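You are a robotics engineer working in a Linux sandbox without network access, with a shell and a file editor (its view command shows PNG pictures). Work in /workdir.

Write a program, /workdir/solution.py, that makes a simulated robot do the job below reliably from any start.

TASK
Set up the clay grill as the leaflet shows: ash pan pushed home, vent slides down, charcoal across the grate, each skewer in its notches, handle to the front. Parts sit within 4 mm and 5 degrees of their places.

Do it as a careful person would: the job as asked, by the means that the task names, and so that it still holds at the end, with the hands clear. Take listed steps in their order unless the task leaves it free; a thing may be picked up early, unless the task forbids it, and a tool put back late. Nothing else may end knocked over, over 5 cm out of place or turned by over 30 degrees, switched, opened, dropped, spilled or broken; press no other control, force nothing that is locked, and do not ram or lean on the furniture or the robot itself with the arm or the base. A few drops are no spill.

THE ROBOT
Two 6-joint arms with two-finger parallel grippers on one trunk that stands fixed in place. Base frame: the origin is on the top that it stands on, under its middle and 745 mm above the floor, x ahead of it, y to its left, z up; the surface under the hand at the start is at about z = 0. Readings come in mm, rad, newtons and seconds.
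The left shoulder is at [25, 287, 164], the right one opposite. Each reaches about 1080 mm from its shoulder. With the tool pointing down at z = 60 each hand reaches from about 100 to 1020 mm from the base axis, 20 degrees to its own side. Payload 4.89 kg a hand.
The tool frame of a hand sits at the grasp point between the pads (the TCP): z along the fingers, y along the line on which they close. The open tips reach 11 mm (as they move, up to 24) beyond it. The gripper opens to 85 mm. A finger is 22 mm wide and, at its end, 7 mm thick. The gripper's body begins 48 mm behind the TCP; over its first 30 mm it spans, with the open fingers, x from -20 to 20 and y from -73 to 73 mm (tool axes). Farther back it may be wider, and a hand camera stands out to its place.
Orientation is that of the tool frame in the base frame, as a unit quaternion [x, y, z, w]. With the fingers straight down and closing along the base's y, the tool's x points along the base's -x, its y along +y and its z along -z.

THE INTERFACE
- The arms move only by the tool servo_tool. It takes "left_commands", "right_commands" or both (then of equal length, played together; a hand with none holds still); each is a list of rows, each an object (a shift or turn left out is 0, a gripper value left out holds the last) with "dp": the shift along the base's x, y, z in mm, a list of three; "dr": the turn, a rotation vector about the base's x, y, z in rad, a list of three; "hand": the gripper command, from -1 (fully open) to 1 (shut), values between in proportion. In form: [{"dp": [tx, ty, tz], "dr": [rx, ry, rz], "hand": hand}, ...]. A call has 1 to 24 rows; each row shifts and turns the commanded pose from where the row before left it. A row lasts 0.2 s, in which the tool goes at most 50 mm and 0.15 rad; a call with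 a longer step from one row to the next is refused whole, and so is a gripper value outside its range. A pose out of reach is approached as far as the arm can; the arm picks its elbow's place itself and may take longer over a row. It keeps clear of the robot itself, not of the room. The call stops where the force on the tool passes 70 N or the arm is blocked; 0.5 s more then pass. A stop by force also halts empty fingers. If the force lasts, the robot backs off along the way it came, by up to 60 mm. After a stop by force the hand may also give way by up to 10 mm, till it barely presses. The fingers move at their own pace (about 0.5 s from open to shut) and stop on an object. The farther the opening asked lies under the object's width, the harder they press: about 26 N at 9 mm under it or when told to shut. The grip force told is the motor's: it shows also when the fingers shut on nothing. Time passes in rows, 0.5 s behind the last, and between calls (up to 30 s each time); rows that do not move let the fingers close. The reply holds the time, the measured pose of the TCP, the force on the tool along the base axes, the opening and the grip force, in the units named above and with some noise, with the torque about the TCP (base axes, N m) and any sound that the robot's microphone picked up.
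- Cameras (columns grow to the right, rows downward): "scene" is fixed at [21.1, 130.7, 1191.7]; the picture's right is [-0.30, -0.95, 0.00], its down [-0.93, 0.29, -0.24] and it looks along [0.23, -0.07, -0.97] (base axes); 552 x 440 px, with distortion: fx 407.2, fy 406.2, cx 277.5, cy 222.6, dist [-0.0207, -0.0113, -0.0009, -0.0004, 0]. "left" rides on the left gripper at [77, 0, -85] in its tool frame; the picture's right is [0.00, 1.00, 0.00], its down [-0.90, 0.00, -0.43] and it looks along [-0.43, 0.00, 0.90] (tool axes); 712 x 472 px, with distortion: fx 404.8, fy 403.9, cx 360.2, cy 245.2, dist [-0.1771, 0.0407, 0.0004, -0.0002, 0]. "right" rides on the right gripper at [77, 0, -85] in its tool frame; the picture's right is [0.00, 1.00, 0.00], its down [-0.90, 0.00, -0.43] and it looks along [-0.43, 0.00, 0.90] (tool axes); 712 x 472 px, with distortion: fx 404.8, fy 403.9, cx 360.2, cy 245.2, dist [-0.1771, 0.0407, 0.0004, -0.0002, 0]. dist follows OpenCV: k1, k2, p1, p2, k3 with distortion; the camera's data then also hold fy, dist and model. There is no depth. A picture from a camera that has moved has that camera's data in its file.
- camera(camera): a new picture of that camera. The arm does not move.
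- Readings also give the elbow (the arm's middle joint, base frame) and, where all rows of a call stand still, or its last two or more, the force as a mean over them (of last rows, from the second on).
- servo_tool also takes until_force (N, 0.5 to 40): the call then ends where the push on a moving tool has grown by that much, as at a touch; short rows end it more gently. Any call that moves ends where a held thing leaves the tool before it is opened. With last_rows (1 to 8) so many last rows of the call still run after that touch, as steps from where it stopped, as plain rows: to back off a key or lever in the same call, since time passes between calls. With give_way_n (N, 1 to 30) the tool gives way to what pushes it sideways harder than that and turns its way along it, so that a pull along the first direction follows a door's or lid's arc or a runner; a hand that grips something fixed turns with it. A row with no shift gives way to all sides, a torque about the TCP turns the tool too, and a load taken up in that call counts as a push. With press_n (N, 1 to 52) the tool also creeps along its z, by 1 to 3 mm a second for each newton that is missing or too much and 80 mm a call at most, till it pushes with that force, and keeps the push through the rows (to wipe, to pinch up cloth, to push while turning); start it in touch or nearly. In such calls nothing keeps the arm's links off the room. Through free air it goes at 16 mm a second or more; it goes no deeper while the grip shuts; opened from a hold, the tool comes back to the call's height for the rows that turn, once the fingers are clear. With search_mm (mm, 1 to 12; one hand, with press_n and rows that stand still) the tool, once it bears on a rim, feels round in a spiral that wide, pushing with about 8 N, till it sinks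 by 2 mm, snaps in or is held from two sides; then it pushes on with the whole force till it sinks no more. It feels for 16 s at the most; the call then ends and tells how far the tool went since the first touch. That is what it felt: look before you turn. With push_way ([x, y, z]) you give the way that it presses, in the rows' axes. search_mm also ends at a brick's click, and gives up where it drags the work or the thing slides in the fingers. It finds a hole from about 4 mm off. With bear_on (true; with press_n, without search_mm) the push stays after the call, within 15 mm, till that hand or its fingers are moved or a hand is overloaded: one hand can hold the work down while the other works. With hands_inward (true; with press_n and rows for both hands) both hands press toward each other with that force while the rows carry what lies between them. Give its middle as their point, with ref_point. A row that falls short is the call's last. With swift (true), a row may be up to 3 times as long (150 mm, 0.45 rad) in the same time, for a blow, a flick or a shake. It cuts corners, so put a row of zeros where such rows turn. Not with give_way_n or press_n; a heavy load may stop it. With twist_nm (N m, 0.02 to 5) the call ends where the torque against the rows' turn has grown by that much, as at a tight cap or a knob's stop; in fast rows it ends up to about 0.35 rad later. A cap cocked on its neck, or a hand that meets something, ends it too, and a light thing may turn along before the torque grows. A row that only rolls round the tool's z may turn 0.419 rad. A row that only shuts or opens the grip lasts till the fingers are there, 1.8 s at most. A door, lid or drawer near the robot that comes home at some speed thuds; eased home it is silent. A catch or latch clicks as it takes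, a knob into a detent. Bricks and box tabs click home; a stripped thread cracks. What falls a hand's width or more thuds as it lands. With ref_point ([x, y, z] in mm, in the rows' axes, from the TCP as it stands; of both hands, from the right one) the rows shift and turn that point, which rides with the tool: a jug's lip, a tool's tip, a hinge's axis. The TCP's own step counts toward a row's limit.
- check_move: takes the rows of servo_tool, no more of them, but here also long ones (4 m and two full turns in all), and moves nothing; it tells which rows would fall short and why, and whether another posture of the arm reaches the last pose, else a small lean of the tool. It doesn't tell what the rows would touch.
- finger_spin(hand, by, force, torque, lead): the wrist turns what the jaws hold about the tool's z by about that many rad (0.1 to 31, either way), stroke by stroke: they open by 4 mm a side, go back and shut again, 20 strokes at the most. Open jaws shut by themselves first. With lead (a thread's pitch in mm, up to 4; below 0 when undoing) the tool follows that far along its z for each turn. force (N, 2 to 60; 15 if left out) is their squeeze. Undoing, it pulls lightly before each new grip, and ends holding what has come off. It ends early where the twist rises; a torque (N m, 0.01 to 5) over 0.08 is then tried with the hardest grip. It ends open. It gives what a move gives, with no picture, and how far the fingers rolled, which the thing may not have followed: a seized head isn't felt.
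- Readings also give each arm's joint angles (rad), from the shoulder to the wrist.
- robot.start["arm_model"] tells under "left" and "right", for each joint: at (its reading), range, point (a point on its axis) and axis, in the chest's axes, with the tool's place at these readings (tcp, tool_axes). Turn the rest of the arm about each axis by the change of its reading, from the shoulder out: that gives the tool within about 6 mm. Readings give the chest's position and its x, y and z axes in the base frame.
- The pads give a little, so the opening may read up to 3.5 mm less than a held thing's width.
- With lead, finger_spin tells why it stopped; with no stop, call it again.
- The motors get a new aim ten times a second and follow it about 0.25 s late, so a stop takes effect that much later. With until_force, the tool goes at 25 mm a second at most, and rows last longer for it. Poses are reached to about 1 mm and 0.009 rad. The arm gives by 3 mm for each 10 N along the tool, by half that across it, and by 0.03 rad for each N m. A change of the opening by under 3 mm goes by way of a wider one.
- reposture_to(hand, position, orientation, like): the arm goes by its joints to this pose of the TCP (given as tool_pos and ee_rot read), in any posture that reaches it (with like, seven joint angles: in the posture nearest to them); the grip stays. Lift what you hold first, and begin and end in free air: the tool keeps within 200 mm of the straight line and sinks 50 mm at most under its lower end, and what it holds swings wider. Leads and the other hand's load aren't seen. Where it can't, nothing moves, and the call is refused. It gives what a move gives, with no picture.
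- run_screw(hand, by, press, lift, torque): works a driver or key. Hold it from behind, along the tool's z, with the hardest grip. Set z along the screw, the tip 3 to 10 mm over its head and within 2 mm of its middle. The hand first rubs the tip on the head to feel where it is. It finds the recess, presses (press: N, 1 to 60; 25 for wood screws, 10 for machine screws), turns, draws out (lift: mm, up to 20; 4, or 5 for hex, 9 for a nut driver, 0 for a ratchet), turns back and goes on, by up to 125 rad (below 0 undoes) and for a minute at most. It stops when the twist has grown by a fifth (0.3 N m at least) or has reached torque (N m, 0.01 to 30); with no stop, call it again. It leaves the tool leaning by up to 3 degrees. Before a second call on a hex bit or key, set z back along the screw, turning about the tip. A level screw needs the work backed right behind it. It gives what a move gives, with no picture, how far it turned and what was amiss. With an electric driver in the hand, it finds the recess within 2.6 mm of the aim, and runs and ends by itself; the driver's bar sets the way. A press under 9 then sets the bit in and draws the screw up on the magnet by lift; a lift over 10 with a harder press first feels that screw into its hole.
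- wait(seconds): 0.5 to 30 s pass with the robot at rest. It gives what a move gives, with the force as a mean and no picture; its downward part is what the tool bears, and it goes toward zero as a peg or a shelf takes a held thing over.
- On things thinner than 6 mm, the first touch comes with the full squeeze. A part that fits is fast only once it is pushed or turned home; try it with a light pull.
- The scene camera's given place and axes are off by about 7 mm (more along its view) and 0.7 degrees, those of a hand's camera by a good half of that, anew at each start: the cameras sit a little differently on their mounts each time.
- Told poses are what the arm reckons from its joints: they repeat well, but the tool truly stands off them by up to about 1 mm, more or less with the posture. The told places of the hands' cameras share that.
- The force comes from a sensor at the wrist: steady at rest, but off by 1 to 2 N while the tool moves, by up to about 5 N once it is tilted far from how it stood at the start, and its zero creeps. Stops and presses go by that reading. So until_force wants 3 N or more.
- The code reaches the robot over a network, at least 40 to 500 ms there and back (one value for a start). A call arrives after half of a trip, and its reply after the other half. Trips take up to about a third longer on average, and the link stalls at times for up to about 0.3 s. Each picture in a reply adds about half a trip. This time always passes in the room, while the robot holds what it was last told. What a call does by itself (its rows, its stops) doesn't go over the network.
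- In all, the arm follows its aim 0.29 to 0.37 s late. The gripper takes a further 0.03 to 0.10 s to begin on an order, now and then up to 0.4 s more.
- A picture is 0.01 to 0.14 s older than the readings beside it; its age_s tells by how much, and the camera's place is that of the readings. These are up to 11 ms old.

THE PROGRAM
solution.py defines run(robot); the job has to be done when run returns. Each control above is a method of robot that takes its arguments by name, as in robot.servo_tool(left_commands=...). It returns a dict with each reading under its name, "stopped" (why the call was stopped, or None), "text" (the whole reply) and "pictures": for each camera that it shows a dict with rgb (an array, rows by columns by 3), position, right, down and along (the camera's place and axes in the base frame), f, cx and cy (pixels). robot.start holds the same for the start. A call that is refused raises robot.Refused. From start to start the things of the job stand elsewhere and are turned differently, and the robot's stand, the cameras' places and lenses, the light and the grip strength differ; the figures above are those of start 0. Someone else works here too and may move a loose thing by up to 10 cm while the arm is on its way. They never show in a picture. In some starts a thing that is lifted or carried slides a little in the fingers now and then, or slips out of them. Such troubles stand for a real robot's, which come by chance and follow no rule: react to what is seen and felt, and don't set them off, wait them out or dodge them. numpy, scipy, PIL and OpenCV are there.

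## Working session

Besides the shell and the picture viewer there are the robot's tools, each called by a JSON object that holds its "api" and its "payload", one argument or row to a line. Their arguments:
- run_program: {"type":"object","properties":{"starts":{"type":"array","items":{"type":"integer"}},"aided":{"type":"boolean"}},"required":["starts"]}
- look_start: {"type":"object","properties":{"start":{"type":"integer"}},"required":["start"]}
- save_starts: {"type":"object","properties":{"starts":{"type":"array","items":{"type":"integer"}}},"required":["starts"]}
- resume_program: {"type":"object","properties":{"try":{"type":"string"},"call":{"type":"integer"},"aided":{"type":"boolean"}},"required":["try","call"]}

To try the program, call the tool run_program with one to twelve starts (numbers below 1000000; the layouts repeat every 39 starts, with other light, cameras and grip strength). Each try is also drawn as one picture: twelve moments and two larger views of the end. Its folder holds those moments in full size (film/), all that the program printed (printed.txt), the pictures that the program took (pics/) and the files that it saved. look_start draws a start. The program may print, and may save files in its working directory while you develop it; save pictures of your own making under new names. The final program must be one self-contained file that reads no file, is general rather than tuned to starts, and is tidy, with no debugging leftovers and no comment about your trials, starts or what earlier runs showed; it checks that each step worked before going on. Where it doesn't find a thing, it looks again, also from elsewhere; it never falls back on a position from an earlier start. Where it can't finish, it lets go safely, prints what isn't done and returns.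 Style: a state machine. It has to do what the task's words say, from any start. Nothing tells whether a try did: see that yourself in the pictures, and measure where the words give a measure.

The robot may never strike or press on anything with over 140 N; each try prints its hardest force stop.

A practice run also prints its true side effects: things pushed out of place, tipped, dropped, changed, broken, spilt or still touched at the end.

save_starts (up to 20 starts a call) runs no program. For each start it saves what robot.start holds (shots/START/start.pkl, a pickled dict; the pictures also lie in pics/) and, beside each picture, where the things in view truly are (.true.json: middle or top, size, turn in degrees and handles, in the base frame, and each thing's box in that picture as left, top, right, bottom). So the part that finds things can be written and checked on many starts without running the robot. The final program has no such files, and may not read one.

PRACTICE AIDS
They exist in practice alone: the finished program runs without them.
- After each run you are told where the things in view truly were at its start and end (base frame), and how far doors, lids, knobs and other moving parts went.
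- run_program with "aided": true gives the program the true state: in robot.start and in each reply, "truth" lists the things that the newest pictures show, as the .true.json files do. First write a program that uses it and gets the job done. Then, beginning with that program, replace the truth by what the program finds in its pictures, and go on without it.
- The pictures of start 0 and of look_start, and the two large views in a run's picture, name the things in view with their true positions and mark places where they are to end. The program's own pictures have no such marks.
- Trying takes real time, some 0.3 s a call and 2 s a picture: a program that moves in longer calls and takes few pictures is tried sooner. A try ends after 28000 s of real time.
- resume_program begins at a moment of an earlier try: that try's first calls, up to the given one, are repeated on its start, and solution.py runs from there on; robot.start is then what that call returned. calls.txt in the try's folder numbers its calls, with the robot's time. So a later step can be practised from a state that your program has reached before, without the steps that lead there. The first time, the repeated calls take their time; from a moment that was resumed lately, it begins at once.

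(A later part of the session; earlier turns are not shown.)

```bash
cd /workdir; cat dev/src/70_job.py
```

```text
# -------------------------------------------------------------------------- the state machine

PARTS = Counter([FRAME, PAN, GRATE, LOG, LOG, LOG, BAR, BAR, DISH, *SKEWERS, SLIDE, SLIDE])
WHOLE_TABLE = (0, 820), (-880, 680)
SURVEY = [(520, 30), (230, 30), (230, 330), (520, 330)], [(520, -570), (230, -570), (230, -270), (520, -270)]
ALL_ROUND = (0, 0, 420), (-100, 0, 320), (50, 87, 320), (50, -87, 320)
ASLANT = -0.6, 0.6
HELD_FAST = np.array([0.8, 0.5, 0.2, 0.15 * DEG, 0.25 * DEG, 0.4 * DEG])
HELD_SLID = np.array([3.5, 0.8, 3.5, 0.4 * DEG, 4.5 * DEG, 1.0 * DEG])
SLIPS = [turn(Y, tip * DEG) @ shift(z=sink) for tip in (0, -9, 9, -20, 20) for sink in (0, 7)]
JOLTS = [shift(x, y, z) for x, y in ((0, 0), (8, 0), (-8, 0), (0, 8), (0, -8)) for z in (0, 9)]
MISTAKES = [turn(Z, math.pi), shift(20), shift(-20), shift(y=24), shift(y=-24)]
PROBES = (0, 0), (0, 0), (1.3, 0), (-1.3, 0), (0, 1.3), (0, -1.3)
LONGEST_PUSH = 42.0
PATIENCE = 30


def around(point, reach):
    return (point[0] - reach, point[0] + reach), (point[1] - reach, point[1] + reach)


class Job:
    """Each state is a method that does one thing, checks it and returns the next state."""

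    def __init__(self, robot):
        self.robot = robot
        self.shop = Workshop(robot)
        self.planner = Planner(self.shop)
        self.views, self.leads, self.suspects, self.lookouts = [], [], [], []
        self.plan, self.tries, self.setbacks, self.pushed = None, 0, 0, 0.0
        self.rejected, self.doubts = Counter(), []
        self.surveyed = self.reviewed = False

    def run(self):
        state = self.survey
        while state:
            try:
                state = state()
            except (Setback, self.robot.Refused) as trouble:
                print("Setback:", trouble)
                self.setbacks += 1
                if self.setbacks > PATIENCE + 3:
                    break
                state = self.recover
        undone = [goal.name for goal in GOALS if goal.name not in self.shop.seated or goal.name in self.doubts]
        print("Not done: " + ", ".join(undone) if undone else "The grill is set up.")

    # ---- getting to know the table

    def survey(self):
        """Pictures the whole table from above."""
        shop = self.shop
        self.views = [view for hand, spots in zip(shop.hands, SURVEY) for spot in spots
                      for view in shop.look_down(hand, *spot, 480)]
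        if not all(self.views_of(hand) for hand in shop.hands):
            raise Setback("a hand finds no way over the table")
        return self.find_grill

    def views_of(self, hand):
        return [view for view in self.views if view.mount is hand.mount]

    def find_grill(self):
        """Finds the two tall things, so that the hands can come lower."""
        shop = self.shop
        for hand in shop.hands:
            calibrate_by_pads(self.views_of(hand))
        shop.things = []
        area = WHOLE_TABLE
        for shape in (GRILL, LEAFLET):
            found = likely_places(self.views, shape, area, shop.solid(), 1)
            if not found:
                raise Setback(f"the {shape.name} is not to be seen")
            shop.things.append(Placed(shape, found[0][1]))
            x, y = found[0][1][:2, 3]
            area = (x - 150, x + 450), (y - 550, y + 600)
        shop.grill, shop.leaflet = shop.things
        shop.fence()
        return self.calibrate

    def calibrate(self):
        """Learns how each camera sits on its hand, from close views of the grill's rim."""
        shop, views = self.shop, list(self.views)
        for hand in shop.hands[::-1]:
            top, close = shop.grill.pose[:3, 3] + 115 * Z, []
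            for heading, height in ((-1.3, 240), (0, 190), (1.3, 240)):
                way = np.array([math.cos(heading), math.sin(heading), 0])
                poses = [station(top - 40 * way + (height + more) * Z, top + 45 * way, heading) for more in (0, 60)]
                close += shop.look_from(hand, poses)
            if calibrate_by_grill(self.views_of(hand) + close, shop.grill) < 0.7:
                raise Setback("the grill is not where it was seen")
            views += close
        locate(views, shop.leaflet, shop.grill.solid(), spread_of(3, 1))
        return self.find_front

    def find_front(self):
        """Tells the grill's front from its back by the seal over the slot."""
        shop, grill = self.shop, self.shop.grill
        if grill.pose[0, 1] < 0:
            grill.pose = grill.pose @ turn(Z, math.pi)
        front = front_shown(self.views, grill.pose)
        for far in (130, 190):
            if front is None:
                views = shop.look_near(moved(grill.pose, SEAL), [260 * Z - far * grill.pose[:3, 1]])
                front = front_shown(views, grill.pose)
        if front is None:
            raise Setback("the grill's near side is not to be seen")
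        if not front:
            grill.pose = grill.pose @ turn(Z, math.pi)
        return self.find_parts

    def missing(self):
        return PARTS - Counter(thing.shape for thing in self.shop.things)

    def search(self, views, area):
        """Adds those of the missing parts to what is known that some views show standing in an area."""
        shop, middle = self.shop, self.shop.grill.pose[1, 3]
        area = np.clip(area, [[0], [middle - 640]], [[850], [middle + 600]])
        for shape, count in self.missing().items() if views else ():
            shop.things += find_standing(views, shape, area, shop.solid(), count, shop.ground)

    def plan_sweep(self):
        """Lists the spots from above which the cameras see all of the table, ever more closely."""
        middle = self.shop.grill.pose[1, 3]
        self.lookouts = [(hand, x, middle + hand.arm.side * far, height)
                         for height in (480, 400, 330) for hand in self.shop.hands
                         for far in np.arange(0.3 * height, 560, 0.6 * height)
                         for x in np.arange(220, 700, 0.55 * height)]

    def find_parts(self):
        """Looks for the parts in the survey's views, together and one by one."""
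        self.search(self.views, around(self.shop.grill.pose[:2, 3], 700))
        for view in self.views:
            self.search([view], around(view.eye(), 300))
        self.surveyed = True
        self.plan_sweep()
        return self.take_stock

    def take_stock(self):
        """Where a part is missing, looks first where it was lost and then all over the table."""
        self.leads = [lead for lead in self.leads if lead.shape in self.missing()]
        if self.leads:
            return self.inspect
        if self.suspects:
            return self.second_look
        if self.lookouts and set(self.missing()) - {DISH}:
            return self.sweep
        self.shop.fence()
        return self.choose

    def sweep(self):
        for view in self.shop.look_down(*self.lookouts.pop(0)):
            self.search([view], around(view.eye(), 300))
        return self.take_stock

    def lose(self, thing):
        if thing in self.shop.things:
            self.shop.remove(thing)
        self.leads.append(thing)
        self.plan_sweep()

    def inspect(self):
        """Looks from all round at the place where a part was lost, and at what it may have struck."""
        shop, lead = self.shop, self.leads.pop()
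        spot = lead.pose[:3, 3] * (1, 1, 0)
        views, area = shop.look_near(spot, ALL_ROUND), around(spot, 220)
        shop.follow_grill(views, 2)
        self.search(views, area)
        for shape in self.missing() if views else ():
            shop.things += self.hunt(views, shape, area, lead)
        self.recheck(views, spot)
        return self.take_stock

    def hunt(self, views, shape, area, lead):
        """A part that has come to lie on others or is stuck on its way in, as a list of one or none."""
        shop = self.shop
        solid, bed = shop.solid(), shop.bed()
        seeds = [pose for level in (0, 64, 118) for _, pose in likely_places(views, shape, area, solid, 3, level, 0.3)]
        starts = [(settled(shape, seed, bed), bed) for seed in seeds + [lead.pose]]
        for goal in GOALS:
            if goal.shape is shape and goal.name not in shop.seated:
                entry = entry_poses(goal, shop.base(goal))
                starts += [(pose, shop.bed(shop.grill, *shop.all(FRAME))) for pose in stepwise(entry, 10)]
        found = []
        for start, obstacle in starts:
            thing = Placed(shape, start)
            fit = locate(views, thing, solid, spread_of(4, 5, 2.5, 2.5))
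            if fit.share > SURE and thing.sunk(obstacle + TABLE) < 3:
                found.append((fit.balance(), thing))
        return [max(found, key=lambda pair: pair[0])[1]] if found else []

    def recheck(self, views, spot):
        """Measures the loose parts near a spot anew, and notes the seated ones that seem out of place."""
        shop = self.shop
        for thing in shop.loose(*GRIPS):
            if thing.solid().distance(spot[None])[0] < 150:
                self.measure(views, thing, shop.solid(thing), 2.5)
        for goal in GOALS:
            if goal.name in shop.seated and goal.name not in self.doubts:
                pose, (share, seen), flaw = self.reassess(views, goal)
                if seen > 8 and (flaw if share > 0.6 else not shop.covered(goal)):
                    self.suspects.append((goal, pose))

    def reassess(self, views, goal):
        """Where some views show a seated part: its pose, the support for that and what is wrong with it."""
        thing = self.shop.seated[goal.name]
        copy = Placed(thing.shape, thing.pose)
        fit = self.gauge(views, copy, self.shop.solid(thing))
        return copy.pose, fit, self.flaw(copy, goal, 2.2 if self.shop.covered(goal) else 1.2)

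    def second_look(self):
        """Looks closely at a seated part that seemed out of place; it counts as loose if that is borne out."""
        shop, (goal, seemed) = self.shop, self.suspects.pop(0)
        thing = shop.seated.get(goal.name)
        if thing:
            views = shop.look_into(goal, ASLANT)
            shop.follow_grill(views, 2)
            pose, (share, seen), flaw = self.reassess(views, goal)
            if seen > 30 and share < 0.45:
                self.lose(thing)
            elif flaw and share > SURE and apart(pose, seemed)[0] < 3:
                print("Moved:", flaw)
                thing.pose = pose
                shop.unseat(thing)
        return self.take_stock

    # ---- putting one part in its place

    def choose(self):
        """Plans the next move toward the leaflet's first open step."""
        shop = self.shop
        goal = next((goal for goal in GOALS if goal.name not in shop.seated), None)
        if goal is None:
            return self.finish if self.reviewed else self.review
        if goal.shape is PAN and self.pushed < LONGEST_PUSH and self.planner.push_needed()[1]:
            return self.make_room
        place = (shop.base(goal) @ goal.place)[:3, 3]
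        almost = [thing for thing in shop.loose(goal.shape) if math.dist(thing.pose[:3, 3], place) < 12]
        if almost and not self.flaw(almost[0], goal):
            shop.seated[goal.name] = almost[0]
            return self.choose
        self.plan = None if almost and self.rejected[goal.name] > 3 else self.planner.next_move(goal)
        self.tries, self.reviewed = 0, False
        if self.plan:
            return self.approach
        if almost:
            shop.seated[goal.name] = almost[0]
            self.doubts.append(goal.name)
            return self.choose
        print(f"There is no way to bring the {goal.name} to its place." if shop.loose(goal.shape)
              else f"The {goal.name} is not to be seen.")
        return self.finish

    def make_room(self):
        """Pushes the leaflet a little to the side, where it stands in the ash pan's way."""
        shop, leaflet = self.shop, self.shop.leaflet
        side, far = self.planner.push_needed()
        far = min(far + 4, LONGEST_PUSH - self.pushed)
        self.pushed += far
        edge = moved(leaflet.pose, (side * 210, 0, 130))
        hands = sorted(shop.hands, key=lambda hand: math.dist(hand.arm.base, edge))
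        for hand, push in itertools.product(hands, PUSHES[side]):
            start, end = (leaflet.pose @ shift(-side * way) @ push.tool for way in (0, PUSH_GAP + far))
            if Space(hand.arm, shop.room(leaflet), None, [0]).least([start, end]) < 5:
                continue
            if shop.reach(hand, shift(z=80) @ start, [start, end]):
                hand.set_gap(0)
                hand.feel_to([start], 15, "the leaflet's edge")
                hand.follow([end], step=3, until_force=8)
                leaflet.pose = leaflet.pose @ shift(-side * max(0, apart(start, hand.pose)[0] - PUSH_GAP))
                hand.move([start, shift(z=80) @ start], step=15)
                hand.set_gap(FULL_GAP)
                views = shop.look_near(edge, [leaflet.pose[:3, :3] @ (0, far, 300) for far in (-60, -200)])
                locate(views, leaflet, shop.solid(leaflet), spread_of(3, 2))
                break
        return self.choose

    def measure(self, views, thing, solid, sideways):
        """Fits a loose thing anew. Where the newest view doesn't bear it out, it is lost."""
        tilted = thing.pose[2, 2] < 0.9999
        near, far = (spread_of(way, way * (40 / thing.shape.radius + 0.12), 0.3 + tilted, tilted)
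                     for way in (sideways, 4))
        refit(views, thing, solid, near, far, [thing.pose @ mistake for mistake in MISTAKES])
        share, seen = support(views[-1:], thing, solid)
        if seen > 20 and share < 0.55:
            self.lose(thing)
        return thing in self.shop.things

    def approach(self):
        """Brings the hand before the thing and measures it anew, from afar and from close by."""
        shop, (_, thing, hand, grip, _, poses) = self.shop, self.plan
        hand.set_gap(FULL_GAP)
        if not any(shop.reach(hand, backed(thing.pose @ grip.tool, distance), poses)
                   for distance in (STANDOFF + 0.7 * thing.shape.radius, STANDOFF)):
            raise Setback(f"there is no way to the {thing.shape.name}")
        views = [shop.look(hand)]
        self.confirm(views, 2.5)
        hand.set_gap(grip.opening)
        hand.move([backed(thing.pose @ grip.tool, 34)])
        self.confirm(views + [shop.look(hand)], 1.25)
        return self.grip

    def confirm(self, views, sideways):
        """Makes sure that the thing to be taken stands as the plan has it."""
        _, thing, _, grip, _, poses = self.plan
        seen = self.measure(views, thing, self.shop.solid(thing), sideways)
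        distance, angle = apart(thing.pose @ grip.tool, poses[0])
        if not seen or distance > 10 or angle > 12 * DEG:
            raise Setback(f"the {thing.shape.name} is not where it was seen")

    def grip(self):
        """Takes hold of the thing and lifts it clear."""
        shop, (_, thing, hand, grip, *_) = self.shop, self.plan
        tool = thing.pose @ grip.tool
        lift = lift_off(hand.arm, shop.room(thing), thing, grip)
        if not lift and not shop.in_slot(thing):
            raise Setback(f"the {thing.shape.name} lies under something")
        hand.feel_to([backed(tool, 28), tool], 5, "the " + thing.shape.name)
        if thing.shape in SKEWERS:
            hand.pinch(grip.width)
        else:
            hand.set_gap(0)
        if not hand.holds() or not fits(hand.gap, grip):
            self.lose(thing)
            raise Setback(f"the fingers read {hand.gap} mm on the {thing.shape.name}")
        hand.load, hand.held_gap = Placed(thing.shape, inverse(hand.aim) @ thing.pose, held=True), hand.gap
        shop.remove(thing)
        if shop.in_slot(thing):
            self.withdraw()
        else:
            hand.move(lift, step=10)
        return self.carry

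    def entry(self):
        """The tool poses that take the held part along its entry."""
        hand, goal = self.plan.hand, self.plan.goal
        return [pose @ inverse(hand.load.pose) for pose in entry_poses(goal, self.shop.base(goal))]

    def withdraw(self):
        """Takes the held part back along its entry, from where it has got to."""
        hand, entry = self.plan.hand, self.entry()
        way = stepwise(entry, 6)[:-1]
        passed = np.argmin([apart(pose, hand.pose)[0] for pose in way])
        hand.move(way[:max(passed, 1)][::-1], step=12)

    def carry(self):
        if not self.shop.reach(self.plan.hand, self.entry()[0], self.entry()):
            raise Setback(f"there is no way to carry the {self.plan.goal.shape.name}")
        return self.align if self.plan.goal.name else self.seat

    def align(self):
        """Measures the part in the hand and the grill under it, until the part stands true before its entry."""
        shop, (_, thing, hand, grip, goal, _) = self.shop, self.plan
        views = []
        for _ in range(3):
            views.append(shop.look(hand))
            believed = hand.load.pose
            starts = [slip @ believed for slip in SLIPS]
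            share = refit(views, hand.load, shop.solid(), HELD_FAST, HELD_SLID, starts).share
            if share < 0.48 or abs(hand.gap - hand.held_gap) > 1.5:
                hand.load.pose = believed
                raise Setback(f"the {thing.shape.name} is no longer held as it was taken")
            shop.follow_grill(views[-1:], 0.6, hand.load.solid().at(hand.pose))
            held = grip._replace(tool=inverse(hand.load.pose))
            if place_room(hand.arm, shop.room(), MAST, held, goal, shop.base(goal))[0] < -3:
                raise Setback(f"the {thing.shape.name} has slid too far in the fingers")
            distance, angle = apart(hand.aim, self.entry()[0])
            hand.move(self.entry()[:1], step=8, spin=0.05)
            if distance < 2.5 and angle < 2 * DEG:
                break
        return self.seat

    def seat(self):
        """Moves the part along its entry until it meets something, which should be its place.

        The move ends sooner where the fingers' knuckles would shove the grill.
        """
        shop, (_, thing, hand, grip, goal, _) = self.shop, self.plan
        probe = shift(*shop.base(goal)[:3, :2] @ PROBES[self.tries])
        *way, home = [probe @ pose for pose in self.entry()]
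        inward = unit(home[:3, 3] - way[-1][:3, 3])
        near, beyond = (shift(*depth * inward) @ home for depth in (-goal.short - 6, 3.5 if goal.name else 12))
        end = next((pose for pose in straight(beyond, near, 0.5)
                    if shop.grill.solid().gap(moved_balls(pose, bulk_of(hand_balls(grip.width)))) > 1.2), near)
        if not hand.follow([*way, near], step=4, until_force=goal.push):
            hand.follow([end], step=1.5, until_force=goal.push)
        if not hand.holds():
            raise Setback(f"the {thing.shape.name} has left the fingers")
        short = (home[:3, 3] - hand.pose[:3, 3]) @ inward
        if short < goal.short or not goal.name:
            return self.release
        self.tries += 1
        self.withdraw()
        if self.tries == len(PROBES):
            raise Setback(f"the {thing.shape.name} stays {short:.0f} mm short of its place")
        return self.align

    def release(self):
        """Lets go of the part and draws the hand back."""
        shop, (_, thing, hand, grip, goal, _) = self.shop, self.plan
        thing.pose = shop.base(goal) @ goal.place
        hand.load = None
        shop.things.append(thing)
        hand.set_gap(release_gap(grip))
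        hand.move([backed(hand.aim, 25)], step=8)
        hand.move([backed(hand.aim, STANDOFF - 25)])
        hand.set_gap(FULL_GAP)
        return self.verify if goal.name else self.sight_grill

    def verify(self):
        """Looks from two sides, in doubt from four, whether the part sits in its place; else it counts as loose."""
        shop, (_, thing, hand, _, goal, _) = self.shop, self.plan
        views = [shop.look(hand)]
        for ways in ([0], ASLANT):
            views += shop.look_into(goal, ways)
            grill = shop.follow_grill(views, 3)
            thing.pose = shop.base(goal) @ goal.place
            seen = (grill.seen < 60 or grill.share > 0.5) and self.gauge(views, thing, shop.solid(thing)).share > 0.5
            if seen and not self.flaw(thing, goal):
                shop.seated[goal.name] = thing
                return self.choose
        if not seen:
            self.lose(thing)
            raise Setback(f"the {goal.name} is not seen in its place")
        self.rejected[goal.name] += 1
        raise Setback(self.flaw(thing, goal))

    def gauge(self, views, thing, solid):
        """Fits a part that should sit where it is believed to, but may stand proud or askew."""
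        starts = [jolt @ thing.pose for jolt in JOLTS]
        return refit(views, thing, solid, spread_of(1.2, 1, 0.5, 0.2), spread_of(3, 3, 3, 2), starts)

    def flaw(self, thing, goal, lenience=1.0):
        """How far a part is off its place, in words; None where it sits well. It can't sink into its seat."""
        place = self.shop.base(goal) @ goal.place
        step, spin = min((difference(place, thing.pose @ spin) for spin in thing.shape.turns),
                         key=lambda pair: np.linalg.norm(pair[1]))
        angle = np.linalg.norm(spin) / DEG
        if max(math.hypot(*step[:2]) / 3.2, step[2] / 3.5, -step[2] / 6, angle / 4) > lenience:
            return f"the {goal.name} lies {np.linalg.norm(step):.0f} mm and {angle:.0f} degrees off its place"
        return None

    def review(self):
        """Looks over the finished grill once more."""
        shop = self.shop
        spot = shop.grill.pose[:3, 3] + 60 * Z
        views = shop.look_near(spot, ALL_ROUND[1:])
        shop.follow_grill(views, 2)
        self.recheck(views, spot)
        self.reviewed = True
        return self.take_stock

    # ---- after a setback

    def recover(self):
        """Sets down what a hand still holds, or frees the hand and looks again."""
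        shop = self.shop
        reply = self.robot.wait(seconds=1)
        for hand in shop.hands:
            hand.read(reply)
            hand.aim = hand.pose
        if self.plan:
            self.planner.shun(self.plan)
            hand = self.plan.hand
            if hand.load and hand.holds():
                plan = self.planner.set_down(self.plan) if self.setbacks < PATIENCE else None
                self.plan, self.tries = plan or self.plan, 0
                return self.carry if plan else self.let_go
        return self.free_hand

    def let_go(self):
        """Lowers what a hand holds until it rests on something."""
        hand = self.plan.hand
        lowest = moved(hand.pose @ hand.load.pose, hand.load.shape.balls[:, :3])[:, 2].min()
        hand.follow([shift(z=-lowest - 3) @ hand.aim], step=4, until_force=4)
        return self.free_hand

    def free_hand(self):
        """Opens the working hand and draws it back from the things."""
        if self.plan:
            (_, thing, hand, grip, *_), self.plan = self.plan, None
            if hand.load:
                thing.pose, hand.load = hand.pose @ hand.load.pose, None
                self.lose(thing)
            if hand.gap < release_gap(grip):
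                hand.set_gap(release_gap(grip))
            if self.shop.space(hand).clearance(backed(hand.aim)) > self.shop.space(hand).clearance(hand.aim):
                hand.follow([backed(hand.aim)], step=15)
            hand.set_gap(FULL_GAP)
        if self.setbacks >= PATIENCE:
            return self.finish
        return self.sight_grill if self.surveyed else self.survey

    def sight_grill(self):
        """Makes sure of the grill's place, for it may have been shifted."""
        shop = self.shop
        views = shop.look_near(shop.grill.pose[:3, 3], [(0, 0, 420)])
        shop.follow_grill(views, 3, far=105)
        return self.take_stock

    def finish(self):
        """Takes both hands out of the way."""
        for hand in self.shop.hands:
            self.shop.retire(hand)
        return None


def run(robot):
    Job(robot).run()
```

```bash
cd /workdir; cat dev/src/30_arm.py dev/src/40_hand.py; cat dev/rlib.py; cat dev/debug.py; cat dev/drops.py
```

```text
# -------------------------------------------------------------------------- the robot's body

FULL_GAP = 85.0
DOWN = turn(Y, math.pi)
LINK_BEADS = block_diag(*(np.linspace((1, 0), (0, 1), count) for count in (4, 4, 14, 4, 12, 5, 4, 4)))


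def tip_reach(gap):
    """How far the finger tips stand beyond the grasp point; they swing on a link."""
    return math.sqrt(57.15 ** 2 - ((gap - 10) / 2) ** 2) - 32.95


def finger_joints(gap):
    """The finger tip's reach, and the ends of one finger's outer and inner link."""
    half, tip = gap / 2, tip_reach(gap)
    outer = np.array([[0, half + 24, tip - 45], [0, 56 + 0.1 * gap, -60 - 0.32 * gap]])
    inner = np.array([[0, half + 8, tip - 44], [0, 13, -70]])
    return tip, outer, inner


def finger_pads(gap):
    tip = tip_reach(gap)
    return doubled(box(11, (gap / 2, gap / 2 + 7), (tip - 37.5, tip)))


def finger_mounts(gap):
    """What carries the pads, as the hand's own camera has it in the way."""
    tip, outer, inner = finger_joints(gap)
    back = box(7.5, (gap / 2 + 7, gap / 2 + 13.5), (tip - 40, tip - 4))
    knuckle = box(14, (gap / 2, gap / 2 + 32), (tip - 56, tip - 37))
    return doubled(back + knuckle + beam(*outer, 14, 8) + beam(*inner, 19.5, 7))


@functools.lru_cache(maxsize=200)
def hand_balls(gap):
    """The gripper and its camera, in the tool frame."""
    tip, outer, inner = finger_joints(gap)
    half = gap / 2
    finger = [beads([x, half + 3.5, tip - 3.5], [x, half + 3.5, tip - 34], 3.5, 6)
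              for x in (-7.5, -2.5, 2.5, 7.5)]
    for side in (-1, 1):
        finger += [beads([4 * side, half + 9, tip - 11], [4 * side, half + 9, tip - 36], 4, 4),
                   beads(*(outer + 7 * side * X), 8, 5), beads(*(inner + 12 * side * X), 8, 4)]
    finger = np.vstack(finger)
    collar = [(26 * math.cos(a), 26 * math.sin(a), -114, 12) for a in np.arange(8) * math.pi / 4]
    body = [(0, 0, -68, 20), (0, 22, -85, 21), (0, -22, -85, 21), (0, 0, -138, 38),
            (81, 0, -98, 20), (52, 0, -117, 10), (-43, 0, -93, 16), (-43, 0, -110, 16)]
    return np.vstack([finger, finger * [1, -1, 1, 1], collar, body])


def bulk_of(balls):
    """A hand's balls without those of the finger pads."""
    return balls[balls[:, 3] > 5]


class Linkage:
    """Kinematics of one arm, with its elbow up and its wrist pointing outward."""

    def __init__(self, start, name):
        model = start["arm_model"][name]
        points = np.array(model["point"])
        self.side = 1 if name == "left" else -1
        self.base = points[0] + start["chest position"]
        self.limits = np.delete(np.array(model["range"]), 2, axis=0)
        across = np.array(model["axis"][1])
        flat = points - np.outer(points @ across, across)
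        self.upper, self.fore = np.linalg.norm(flat[3:5] - flat[2:4], axis=1)
        self.offset = abs((points[5] - points[0]) @ across)
        self.wrist = abs((points[6] - points[5]) @ model["axis"][5])
        self.hand = abs((model["tcp"] - points[5]) @ model["axis"][6])

    def skeleton(self, joints):
        """Elbow and wrist in the arm's plane, the ways across it and along the wrist, the tool."""
        heading = -self.side * joints[0]
        out = np.array([math.cos(heading), math.sin(heading), 0])
        across = np.array([-out[1], out[0], 0])
        leans = joints[1], joints[1] + joints[2], joints[1] + joints[2] - joints[3] + math.pi / 2
        upper, fore, along = (math.sin(lean) * out + math.cos(lean) * Z for lean in leans)
        elbow = self.base + self.upper * upper
        wrist = elbow + self.fore * fore
        inward = -self.side * across
        under = math.cos(leans[2]) * out - math.sin(leans[2]) * Z
        tool_z = math.sin(joints[4]) * under + math.cos(joints[4]) * inward
        aside = math.cos(joints[4]) * under - math.sin(joints[4]) * inward
        tool_x = -math.cos(joints[5]) * along - math.sin(joints[5]) * aside
        tool = shift(*(wrist + self.offset * inward + self.wrist * along + self.hand * tool_z))
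        tool[:3, :3] = np.c_[tool_x, np.cross(tool_z, tool_x), tool_z]
        return elbow, wrist, inward, along, tool

    def tool(self, joints):
        return self.skeleton(joints)[4]

    def solve(self, tool):
        """The joint angles for a tool pose, or None where it is out of reach."""
        tool_x, tool_z = tool[:3, 0], tool[:3, 2]
        centre = tool[:3, 3] - self.hand * tool_z - self.base
        radius = math.hypot(*centre[:2])
        if radius < self.offset + 10:
            return None
        heading = math.atan2(centre[1], centre[0]) + self.side * math.asin(self.offset / radius)
        out = np.array([math.cos(heading), math.sin(heading), 0])
        inward = self.side * np.array([out[1], -out[0], 0])
        bend = math.acos(np.clip(tool_z @ inward, -1, 1))
        lean = math.atan2(-tool_z[2], tool_z @ out)
        along = math.sin(lean) * out + math.cos(lean) * Z
        wrist = centre - self.wrist * along
        far, high = wrist @ out, wrist[2]
        cosine = (far ** 2 + high ** 2 - self.upper ** 2 - self.fore ** 2) / (2 * self.upper * self.fore)
        if abs(cosine) > 1:
            return None
        elbow = math.acos(cosine)
        shoulder = math.atan2(far, high) - math.atan2(
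            self.fore * math.sin(elbow), self.upper + self.fore * cosine)
        under = math.cos(lean) * out - math.sin(lean) * Z
        aside = math.cos(bend) * under - math.sin(bend) * inward
        return np.array([wrapped(-self.side * heading), shoulder, elbow,
                         shoulder + elbow - lean + math.pi / 2, bend,
                         math.atan2(-tool_x @ aside, -tool_x @ along)])

    def slack(self, joints):
        """The least angle to the end of a joint's range, a stretched elbow or a stretched wrist."""
        return min((joints - self.limits[:, 0]).min() - 0.05, (self.limits[:, 1] - joints).min() - 0.05,
                   joints[2] - 0.22, joints[4] - 0.45, math.pi - 0.45 - joints[4])

    def links(self, joints):
        """Column, shoulder, upper arm, elbow, forearm and three wrist links: ends and radius."""
        elbow, wrist, inward, along, tool = self.skeleton(joints)
        base, corner = self.base, wrist + self.offset * inward
        centre = corner + self.wrist * along
        return [(base - 130 * Z, base + 20 * Z, 62), (base + 40 * inward, base + 158 * inward, 60),
                (base + 138 * inward, elbow + 138 * inward, 50),
                (elbow + 27 * inward, elbow + 147 * inward, 56),
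                (elbow + 7 * inward, wrist + 7 * inward, 40),
                (wrist - 13 * inward, wrist + 127 * inward, 41),
                (corner - 10 * along, centre + 10 * along, 41),
                (centre - 20 * tool[:3, 2], centre + 80 * tool[:3, 2], 41)]

    def balls(self, joints):
        """The links as balls, in groups: column and shoulder, upper arm, forearm, wrist."""
        ends = np.array([[*start, radius, *end, radius] for start, end, radius in self.links(joints)])
        return np.split(LINK_BEADS @ ends.reshape(-1, 4), (8, 22, 38))

    def solid(self, joints):
        return union(beam(start, end, radius).grown([0, 0, 0.7 * radius])
                     for start, end, radius in self.links(joints))


def joint_angles(reply, name):
    return np.delete(np.array(reply[name + "_joint angles"], float), 2)




# ------------------------------------------------------------------------------ moving a hand

MARGIN = 18.0


class Setback(Exception):
    """A step has not gone as planned; the job may still go on."""


class Hand:
    """One arm with its gripper and its camera."""

    def __init__(self, robot, name):
        self.robot, self.name = robot, name
        self.arm = Linkage(robot.start, name)
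        self.mount = Placed(None, CAMERA_MOUNT)
        self.load, self.held_gap = None, 0.0
        self.read(robot.start)
        self.aim = self.pose

    def read(self, reply):
        self.pose = shift(*reply[self.name + "_tool_pos"])
        self.pose[:3, :3] = Rotation.from_quat(reply[self.name + "_ee_rot"]).as_matrix()
        self.joints = joint_angles(reply, self.name)
        self.gap = reply[self.name + "_finger_gap"]
        self.squeeze = reply[self.name + "_grasp_force"]

    def send(self, rows, **options):
        reply = self.robot.servo_tool(**{self.name + "_commands": rows}, **options)
        self.read(reply)
        return reply["stopped"]

    def follow(self, path, step=40.0, spin=0.12, **options):
        """Goes through the poses. Returns why it stopped short of the last, or None."""
        poses = [self.aim]
        for goal in path:
            start = poses[-1]
            distance, angle = apart(start, goal)
            count = max(1, math.ceil(distance / step), math.ceil(angle / spin))
            poses += [between(start, goal, (i + 1) / count) for i in range(count)]
        for first in range(0, len(poses) - 1, 24):
            part = poses[first:first + 25]
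            steps = [difference(*pair) for pair in zip(part, part[1:])]
            stop = self.send([{"dp": dp.tolist(), "dr": dr.tolist()} for dp, dr in steps], **options)
            distance, angle = apart(self.pose, part[-1])
            if stop or distance > 6 or angle > 0.06:
                self.aim = self.pose
                return stop or "the arm fell short"
            self.aim = part[-1]
        return None

    def move(self, path, **options):
        """Goes through the poses, where nothing should be in the way."""
        stop = self.follow(path, **options)
        if stop:
            raise Setback(f"the {self.name} hand stopped on its way: {stop}")
        step, spin = difference(self.aim, self.pose)
        aim = turn(spin * (np.abs(spin) > 0.009), 1) @ self.aim
        aim[:3, 3] = self.aim[:3, 3] + step * (np.abs(step) > 1.0)
        self.aim = aim

    def feel_to(self, path, step, target):
        """Goes through the poses slowly, and no farther than to a touch."""
        stop = self.follow(path, step=step, until_force=7)
        if stop and apart(self.pose, path[-1])[0] > 3:
            raise Setback(f"the {self.name} hand stopped before {target}: {stop}")

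    def set_gap(self, gap):
        self.send([{"hand": float(np.clip(1 - 2 * gap / FULL_GAP, -1, 1))}])

    def pinch(self, width):
        """Closes the fingers on soft food, just so far that they hold it without a dent."""
        for gap in width - np.arange(0.8, 3.4, 0.5):
            self.set_gap(gap + 6)
            self.set_gap(gap)
            if self.squeeze > 2.4:
                break

    def is_at(self, joints):
        return np.abs(joints - self.joints).max() < 0.1

    def holds(self):
        """Whether the fingers press on something between them."""
        return self.gap > 1 and self.squeeze > 0.6

    def balls(self, joints):
        hand = moved_balls(self.arm.tool(joints), bulk_of(hand_balls(FULL_GAP)))
        return np.vstack(self.arm.balls(joints) + [hand])


class Space:
    """What an arm has to keep clear of: the things in the room, the other arm and itself."""

    def __init__(self, arm, solid, other, gaps, load=None):
        self.arm, self.solid, self.other, self.load = arm, solid, other, load
        self.hand = np.vstack([hand_balls(gap) for gap in gaps])

    def clearance(self, tool):
        """The free room in mm at a tool pose. The robot won't come as near to itself as to things."""
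        joints = self.arm.solve(tool)
        if joints is None:
            return -math.inf
        shoulder, upper, fore, wrist = self.arm.balls(joints)
        hand = moved_balls(tool, self.hand)
        bulk, links, root = bulk_of(hand), np.r_[upper, fore, wrist], np.r_[shoulder, upper]
        own = [ball_gap(bulk, upper) - 38, ball_gap(bulk, shoulder) - 20, ball_gap(wrist, root) - 36]
        if self.other is not None:
            own.append(ball_gap(np.r_[links, bulk], self.other) - 45)
            root = np.r_[root, self.other]
        free = [2 * min(own) + 2, 400 * self.arm.slack(joints), self.solid.gap(hand), self.solid.gap(links) - 10]
        if self.load is not None:
            load = moved_balls(tool, self.load)
            free += [self.solid.gap(load), ball_gap(load, root) - 5]
        return min(free)

    def least(self, poses, floor=0.0):
        """The least free room at some tool poses; it stops at the first that is under a floor."""
        room = math.inf
        for pose in poses:
            room = min(room, self.clearance(pose))
            if room < floor:
                break
        return room

    def passes(self, path, margin):
        """Whether the arm can follow the poses in one posture, and with that much room."""
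        joints = [self.arm.solve(pose) for pose in path]
        if any(angles is None for angles in joints) or np.abs(np.diff(joints, axis=0)).max() > 0.7:
            return False
        return self.least(path[::-4] + path, margin) >= margin

    def route(self, start, end):
        """A clear way between two tool poses, as a list of legs, or None."""
        return self.low_route(start, end) or self.winding_route(start, end)

    def low_route(self, start, end):
        """The lowest clear way that goes up, round the arm's column and down."""
        base = self.arm.base
        tight = [min(self.clearance(pose) - 1, 6) for pose in (start, end)]
        for rise, radius in itertools.product((None, 0, 25, 60, 110, 180), (0, 340, 420)):
            height = -math.inf if rise is None else max(start[2, 3], end[2, 3]) + rise
            ends = [raised(pose, base, height, radius) for pose in (start, end)]
            legs = [straight(start, ends[0]), straight(ends[1], end)]
            if not all(len(leg) == 1 or self.passes(leg, room) for leg, room in zip(legs, tight)):
                continue
            for middle in swings(base, *ends):
                if self.passes(middle, MARGIN):
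                    return [leg[1:] for leg in (legs[0], middle, legs[1]) if len(leg) > 1]
        return None

    def winding_route(self, start, end):
        """A way where two trees of joint moves meet, grown at random from its two ends."""
        ends = [self.arm.solve(pose) for pose in (start, end)]
        if any(joints is None for joints in ends):
            return None
        rooms = [min(self.clearance(pose) - 1, 6) for pose in (start, end)]

        def free(joints):
            need = min(MARGIN, *(room + 50 * stride(joints, own) for room, own in zip(rooms, ends)))
            return self.clearance(self.arm.tool(joints)) >= need

        def advance(tree, aim):
            way = min(tree, key=lambda way: stride(way[-1], aim))
            steps = list(itertools.takewhile(free, joint_line(way[-1], aim)))
            tree += [way + [joints] for joints in steps[::-6]]
            return way + steps[-1:]

        random = np.random.default_rng(0)
        trees = [[ends[0]]], [[ends[1]]]
        for attempt in range(300):
            side, aim = attempt % 2, ends[0] + random.random() * (ends[1] - ends[0])
            aim += random.normal((0, -0.2, -0.1, -0.3, 0, 0), (0.5, 0.25, 0.35, 0.2, 0.2, 1.2))
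            aim[3] = aim[1] + aim[2] + random.normal(0, 0.3)
            first = advance(trees[side], aim)
            second = advance(trees[1 - side], first[-1])
            if stride(first[-1], second[-1]) < 1e-6:
                way = (first + second[-2::-1])[::1 - 2 * side]
                legs = []
                while len(way) > 1:
                    skip = next((i for i in range(len(way) - 1, 1, -1)
                                 if all(map(free, joint_line(way[0], way[i])))), 1)
                    legs.append([self.arm.tool(joints) for joints in joint_line(way[0], way[skip])])
                    way = way[skip:]
                return legs + [[end]]
        return None


def stride(first, second):
    """How far apart two sets of joint angles are, with the wrist counting less."""
    return float(np.linalg.norm((first - second) * (1, 1, 0.8, 0.45, 0.35, 0.3)))


def joint_line(start, end):
    return np.linspace(start, end, math.ceil(stride(start, end) / 0.033) + 1)[1:]


def raised(pose, base, height, radius):
    """A pose brought up to a height and out to a distance from the arm's column."""
    out = pose[:2, 3] - base[:2]
    out = unit(out) * max(0.0, radius - np.linalg.norm(out))
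    return shift(*out, max(0.0, height - pose[2, 3])) @ pose


def straight(start, end, step=20.0):
    count = math.ceil(apart(start, end)[0] / step - 1e-6)
    return [start] + [between(start, end, (i + 1) / count) for i in range(count)]


def stepwise(poses, step):
    """Poses at most a step apart on the way through some others."""
    return poses[:1] + [pose for pair in zip(poses, poses[1:]) for pose in straight(*pair, step)[1:]]


def twist_of(tool):
    x, y, z, w = Rotation.from_matrix((tool @ DOWN)[:3, :3]).as_quat()
    return wrapped(2 * math.atan2(z, w))


def swings(base, start, end):
    """Ways round the arm's column, with the tool turning either way; a level load stays level."""
    polar = np.array([(math.hypot(*out[:2]), math.atan2(out[1], out[0]), out[2])
                      for out in (start[:3, 3] - base, end[:3, 3] - base)])
    twists = twist_of(start), twist_of(end)
    leans = [turn(Z, -twist) @ pose for twist, pose in zip(twists, (start, end))]
    reach, heading, height = polar[1] - polar[0]
    length = math.hypot(reach, heading * polar[:, 0].max(), height)
    short = wrapped(twists[1] - twists[0])
    for spin in (short, short - math.copysign(2 * math.pi, short)):
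        count = max(1, math.ceil(length / 28), math.ceil((abs(spin) + apart(*leans)[1]) / 0.115))
        path = []
        for share in np.linspace(0, 1, count + 1):
            far, way, high = polar[0] + share * (polar[1] - polar[0])
            pose = turn(Z, twists[0] + share * spin) @ between(*leans, share)
            pose[:3, 3] = base + (far * math.cos(way), far * math.sin(way), high)
            path.append(pose)
        yield path
from vlib import *
SH={s.name:s for s in NAMES.values()}
def rview(run,n):
    f=glob.glob(f'/workdir/runs/{run}/v{n:03}.pkl')[0];d=pickle.load(open(f,'rb'))
    pic=dict(d['pic']);pic['rgb']=cv2.imdecode(pic['rgb'],1)
    v=View(pic,d['tool'][:3,3],Placed(None,d['mount']),d['gap'],Solid(*d['arms']));v.d=d;v.hand=d['hand'];v.n=n
    v.things=[Placed(SH[a],b,c) for a,b,c in d['things']]
    v.truth=[Placed(NAMES[t['name']],true_pose(t)) for t in d['truth'] if t['name'] in NAMES]
    return v
def montage(ims,cols,out='/workdir/dev/a.png'):
    while len(ims)%cols: ims.append(np.zeros_like(ims[0]))
    cv2.imwrite(out,np.vstack([np.hstack(ims[i:i+cols]) for i in range(0,len(ims),cols)]))
if __name__=='__main__':
    run=sys.argv[1];mode=sys.argv[2];ns=list(map(int,sys.argv[3:]));ims=[]
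    for n in ns:
        v=rview(run,n);im=overlay(v,[t for t in {'t':v.truth,'b':v.things,'n':[]}[mode] if t.shape is not LEAFLET],1.0 if len(ns)<7 else 0.7)
        cv2.putText(im,f"{n} {v.d['state']} {v.hand}",(5,20),0,0.6,(0,255,255),2);ims.append(im)
    montage(ims,1 if len(ns)==1 else 2 if len(ns)<7 else 3)
def survey_views(run,upto=14):
    V=[rview(run,n) for n in range(1,upto+1)];M={}
    for n in range(upto+1,60):
        d=pickle.load(open(f'/workdir/runs/{run}/v{n:03}.pkl','rb'));M.setdefault(d['hand'],Placed(None,d['mount']))
        if len(M)==2: break
    for v in V: v.mount=M.get(v.hand,v.mount)
    return V


# ---- development hooks
import pickle, time as _time
np.set_printoptions(precision=1, suppress=True, linewidth=170)
import builtins
def print(*a):
    with open('log.txt','a') as f: builtins.print(*a,file=f)
    if str(a[0])[:4] in('Setb','Not ','The ','Ther','call','Move','DROP'): builtins.print(*[str(x)[:90] for x in a])
_N={'clay grill':GRILL,'ash pan':PAN,'fire grate':GRATE,'charcoal log':LOG,'rim frame':FRAME,'notched bar':BAR,'vent slide':SLIDE,'dumpling skewer':DUMPLING,'leek skewer':LEEK,'meatball skewer':MEATBALL,'square dish':DISH,'leaflet':LEAFLET}
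_D=dict(job=None,state='',n=0,calls=0,t=0.0,truth=[])
def _true(shape,pose):
    c=moved(pose,np.array(shape.solid.edges()).reshape(-1,3));mid=(np.array(shape.solid.edges()).reshape(-1,3));mid=moved(pose,(mid.min(0)+mid.max(0))/2)
    T=[t for t in _D['truth'] if _N.get(t['name']) is shape]
    if not T: return ''
    t=min(T,key=lambda t:np.linalg.norm(mid-t['centre']))
    dy=(yaw_of(pose)/DEG-t['yaw']+180/len(shape.turns))%(360/len(shape.turns))-180/len(shape.turns)
    return f"vs truth {mid-t['centre']} yaw {dy:.1f} tilt {math.degrees(math.acos(min(1,pose[2,2]))):.1f}/{t['tilt']}"
def _where(r,h):
    j=_D['job']
    try:
        T=shift(*r[h+'_tool_pos']);T[:3,:3]=Rotation.from_quat(r[h+'_ee_rot']).as_matrix()
        d,r2=difference(j.plan.goal.place,inverse(j.shop.base(j.plan.goal))@T@j.plan.hand.load.pose);return f'{d} {r2/DEG}'
    except Exception: return ''
_seen=[]
def _watch():
    j=_D['job'];first=not _seen
    for t in _D['truth']:
        if t['name'] in _N and not any(n==t['name'] and np.linalg.norm(np.subtract(c,t['centre']))<3.5 for n,c in _seen):
            _seen.append((t['name'],t['centre']))
            if sum(n==t['name'] for n,c in _seen)>{'charcoal log':3,'vent slide':2,'notched bar':2}.get(t['name'],1) and not(j.plan and j.plan.thing.shape is _N[t['name']] and _D['state'] in('align','verify')):
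                print('   MOVED',_D['state'],t['name'],t['centre'],t['yaw'],'tilt',t['tilt'])
class _Robot:
    def __init__(s,r): s.r=r;s.start=r.start;s.Refused=r.Refused
    def __getattr__(s,k):
        f=getattr(s.r,k)
        def g(**a):
            r=f(**a);_D['calls']+=1;_D['t']=r.get('time',_D['t'])
            if k=='camera': _D['truth']=r.get('truth') or [];_D['pic']=r['pictures'][a['camera']];_watch()
            elif r.get('stopped') or 'sound' in r['text'].lower():
                h='left' if 'left_commands' in a else 'right'
                print('      stop:',(r.get('stopped') or '').replace('the force on the tool changed by as much as was asked; the commanded pose now lies on the row\'s line, as far along as the tool got','touch'),np.array(r[h+'_wrist_force']),'at',_where(r,h),[l for l in r['text'].split('\n') if 'sound' in l.lower()])
            return r
        return g
_look=Workshop.look
def _look2(shop,hand):
    v=_look(shop,hand);_D['n']+=1;v.n=_D['n']
    pic=dict(_D['pic']);pic['rgb']=cv2.imencode('.png',pic['rgb'])[1]
    idx=lambda t:(t.shape.name,t.pose.copy(),t.held)
    pickle.dump(dict(pic=pic,hand=hand.name,tool=hand.pose,gap=hand.gap,mount=hand.mount.pose,arms=(v.arms.poses,v.arms.halves),truth=_D['truth'],state=_D['state'],
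        joints={h.name:h.joints for h in shop.hands},seated={k:shop.things.index(t) for k,t in shop.seated.items()},lead=_D.get('lead'),things=[idx(t) for t in shop.things+[h.load for h in shop.hands if h.load]]),open(f'v{v.n:03}.pkl','wb'))
    return v
Workshop.look=_look2
_depth=[0]
def _logged(f):
    def g(views,thing,solid,spread,*a):
        before=thing.pose.copy();_depth[0]+=1;s=f(views,thing,solid,spread,*a);_depth[0]-=1
        if not _depth[0] and _D['state'] not in('find_parts','sweep') and not _D.get('quiet') and thing.shape is not PADS:
            d,r=difference(before,thing.pose);P=views[-1].tool@thing.pose if thing.held else thing.pose
            print(f"    fit v{[v.n for v in views]} {thing.shape.name}{' held' if thing.held else ''} s={s.share:.2f} last={np.array(support(views[-1:],thing,solid)).round(2).tolist()} d={d} r={r/DEG}",_true(thing.shape,P))
        return s
    return g
locate=_logged(locate);refit=_logged(refit)
def _wrap(name):
    f=getattr(Job,name)
    def g(job):
        known=[id(t) for t in job.shop.things];_D['state']=name;t0=_time.process_time();r=f(job);p=job.plan
        if name=='choose' and r==job.approach:
            z=p.grip.tool[:3,2];print(f"[{_D['calls']} t={_D['t']:.0f}] PLAN {p.thing.shape.name} at {p.thing.pose[:3,3]} -> {p.goal.name or p.goal.place[:2,3]} {p.hand.name} lean {math.degrees(math.acos(-z[2])):.0f} x {p.grip.tool[:3,0]} open {p.grip.opening} cost {p.cost:.1f} cpu {_time.process_time()-t0:.1f}")
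        if name=='grip': print('    gap',p.hand.gap,p.hand.squeeze)
        if name=='seat' and r==job.release:
            B=job.shop.base(p.goal);d,r2=difference(p.goal.place,inverse(B)@p.hand.pose@p.hand.load.pose);print('    seated off',d,r2/DEG,'squeeze',p.hand.squeeze,'tries',job.tries)
        if name=='seat' and r!=job.release: print('    not seated, try',job.tries)
        if name=='verify' and p.goal.name:
            d,r2=difference(p.goal.place,inverse(job.shop.grill.pose)@p.thing.pose);print('    VERIFY',p.goal.name,d,r2/DEG)
        if name in('inspect','sweep','make_room','review','sight_grill','second_look'): print(f"[{_D['calls']} t={_D['t']:.0f}] {name} up to v{_D['n']}",[f'{t.shape.name} {_true(t.shape,t.pose)}' for t in job.shop.things if id(t) not in known],[s.name for s in job.missing()])
        if name in('find_parts','inspect'): print('   found',[(t.shape.name[:6],*t.pose[:2,3].round().astype(int).tolist(),round(yaw_of(t.pose)/DEG)) for t in job.shop.things if id(t) not in known],f'cpu {_time.process_time()-t0:.1f}')
        return r
    setattr(Job,name,g)
for _n in 'survey find_grill calibrate find_front find_parts inspect sweep make_room sight_grill free_hand choose approach grip carry align seat release verify recover let_go review second_look finish'.split():
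    if hasattr(Job,_n): _wrap(_n)
def _quiet(name):
    f=getattr(Job,name)
    def g(*a):
        _D['quiet']=1
        try: return f(*a)
        finally: _D['quiet']=0
    setattr(Job,name,g)
_quiet('hunt');_quiet('search')
_lose=Job.lose
def _lose2(job,t): _D['lead']=(t.shape.name,t.pose.copy());_lose(job,t)
Job.lose=_lose2
def run(robot):
    _D['job']=Job(_Robot(robot));_D['job'].run();print('calls',_D['calls'],'pics',_D['n'],'time',_D['t'],'cpu',_time.process_time())


# ---- practice drops
_dropped=Counter();_R={}
DROPS={PAN:1,GRATE:1,FRAME:1,LOG:1,SLIDE:2,BAR:2}
PATIENCE=80
_carry=Job.carry
def _carry2(job):
    p=job.plan
    _rng=_R.setdefault('r',np.random.default_rng(int(abs(job.robot.start['left_tool_pos'][0]*1000+job.shop.grill.pose[0,3]*1000))))
    if not p.goal.name or _dropped[p.goal.name]>=DROPS.get(p.goal.shape,1): return _carry(job)
    _dropped[p.goal.name]+=1
    hand=p.hand;legs=[];move=hand.move
    park=job.shop.other(hand)
    hand.move=lambda path,**k:legs.append(path)
    try: _carry(job)
    finally: del hand.move
    path=stepwise([hand.aim]+[q for l in legs for q in l],40)
    k=min(len(path)-1,max(2,int(round(_rng.random()*min(16,0.85*(len(path)-1))))))
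    if k>2: hand.move(path[1:k-1])
    rows=[dict(dp=a.tolist(),dr=b.tolist(),hand=float(np.clip(1-2*(p.grip.width+25)/85,-1,1))) for a,b in (difference(*q) for q in zip(path[k-2:k],path[k-1:k+1]))]
    hand.send(rows);hand.set_gap(0)
    P=hand.pose@hand.load.pose
    print('drop',p.goal.name,f'{k}/{len(path)-1}',moved(inverse(job.shop.grill.pose),P[:3,3]).round(),'z',round(P[2,3]))
    raise Setback('dropped')
Job.carry=_carry2
_print=print
def print(*a):
    _print(*(('  dropped',) if a[-1:] and str(a[-1])=='dropped' else a))
_choose=Job.choose
def _choose2(job):
    r=_choose(job)
    goal=next((g for g in GOALS if g.name not in job.shop.seated),None)
    if r==job.finish and goal and goal.shape is not FRAME:
        GOALS.remove(goal);job.shop.unknown=job.shop.unknown;return job.choose
    return r
Job.choose=_choose2
```

```bash
cd /workdir; head -30 runs/036_start77/log.txt | cut -c1-230; echo ...; grep -n "fell short\|no way\|Not done" runs/036_start77/log.txt | cut -c1-200
```

```text
    fit v[1, 2, 3, 4, 5, 6, 7, 8, 9, 10, 11, 12, 13] leaflet s=0.51 last=[0.78, 65.69] d=[-0.3  2.8  0. ] r=[ 0.   0.  -0.5] vs truth [ 1.8  1.7 -0.7] yaw 0.3 tilt 0.0/0
   found [('rim fr', 416, 70, 77), ('ash pa', 267, -208, -61), ('grate', 189, 45, 116), ('log', 200, -682, 64), ('log', 291, -595, 89), ('log', 255, -497, 20), ('notche', 546, -11, 93), ('notche', 611, -609, 81), ('dish', 451, -60
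      stop: stopped in row 6 (right hand): touch [0.4 0.6 0.6] at  []
Setback: the right hand stopped before the leaflet's edge: stopped in row 6 (right hand): the force on the tool changed by as much as was asked; the commanded pose now lies on the row's line, as far along as the tool got
    fit v[14] grill s=1.00 last=[1.0, 298.37] d=[-0.7 -0.   0.1] r=[ 0.   0.  -0.1] vs truth [0.3 0.2 4.8] yaw -0.0 tilt 0.0/0
[41 t=111] sight_grill up to v14 [] []
   MOVED make_room leaflet [693.0, 21.0, 133.0] -91.0 tilt 0
    fit v[15, 16] leaflet s=0.43 last=[0.33, 189.9] d=[1.1 1.  0. ] r=[0.  0.  0.6] vs truth [ 0.2  0.9 -0.7] yaw -0.1 tilt 0.0/0
[51 t=129] make_room up to v16 [] []
[51 t=129] PLAN ash pan at [ 266.5 -208.5    0. ] -> [ 640.  -294.9] right lean 10 x [-0.   1.  -0.2] open 29.6 cost 11.4 cpu 3.8
    fit v[17] ash pan s=0.99 last=[0.99, 276.64] d=[0.6 0.6 0.5] r=[ 0.   0.  -0.1] vs truth [1.3 0.2 0.5] yaw 0.4 tilt 0.0/0
    fit v[17, 18] ash pan s=0.98 last=[0.96, 262.46] d=[-0.1 -0.2  0.3] r=[ 0.  0. -0.] vs truth [1.2 0.1 0.8] yaw 0.4 tilt 0.0/0
    gap 8.1 39.8
      stop: stopped in row 13 (right hand): touch [-0.3 -0.1  1.3] at [-0.6  1.6  1.8] [0.9 0.  0.2] []
    seated off [-0.6  1.6  1.8] [0.9 0.  0.2] squeeze 39.9 tries 0
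   MOVED sight_grill ash pan [640.0, -295.0, 15.0] 0.0 tilt 0
    fit v[19] grill s=1.00 last=[1.0, 333.09] d=[ 0.1 -0.2 -0.2] r=[0. 0. 0.] vs truth [ 0.4 -0.1  4.6] yaw -0.0 tilt 0.0/0
[77 t=191] sight_grill up to v19 [] []
[77 t=191] PLAN ash pan at [ 640.  -294.9    0. ] -> ash pan right lean 30 x [-0.   0.9  0.5] open 29.6 cost 3.9 cpu 0.8
    fit v[20] ash pan s=0.99 last=[0.99, 409.68] d=[-0.1 -0.2 -0. ] r=[0.  0.  0.2] vs truth [-0.1  0.  -0. ] yaw 0.2 tilt 0.0/0
    fit v[20, 21] ash pan s=0.97 last=[0.96, 296.41] d=[ 0.  -0.3  0.5] r=[ 0.  0. -0.] vs truth [-0.1 -0.3  0.5] yaw 0.2 tilt 0.0/0
    gap 8.1 39.7
drop ash pan 6/32 [ -11. -171.  137.] z 136
  dropped
    fit v[22] grill s=1.00 last=[1.0, 334.34] d=[-0.1 -0.   0.2] r=[0. 0. 0.] vs truth [ 0.3 -0.1  5. ] yaw -0.0 tilt 0.0/0
[94 t=215] sight_grill up to v22 [] ['ash pan']
    fit v[23, 24, 25, 26] grill s=1.00 last=[0.99, 238.72] d=[ 0.   0.2 -0.6] r=[0. 0. 0.] vs truth [0.3 0.1 4.2] yaw 0.0 tilt 0.0/0
    fit v[23, 24, 25, 26] ash pan s=0.99 last=[0.97, 369.42] d=[-0.   0.  -0.4] r=[0. 0. 0.] vs truth [ 0.1  0.1 -0.4] yaw 0.1 tilt 0.0/0
[102 t=224] inspect up to v26 ['ash pan vs truth [ 0.1  0.1 -0.4] yaw 0.1 tilt 0.0/0'] []
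   found [('ash pa', 641, -295, 0)] cpu 1.7
...
439:Setback: the right hand stopped on its way: the arm fell short
688:There is no way to bring the dumpling skewer to its place.
776:There is no way to bring the meatball skewer to its place.
```

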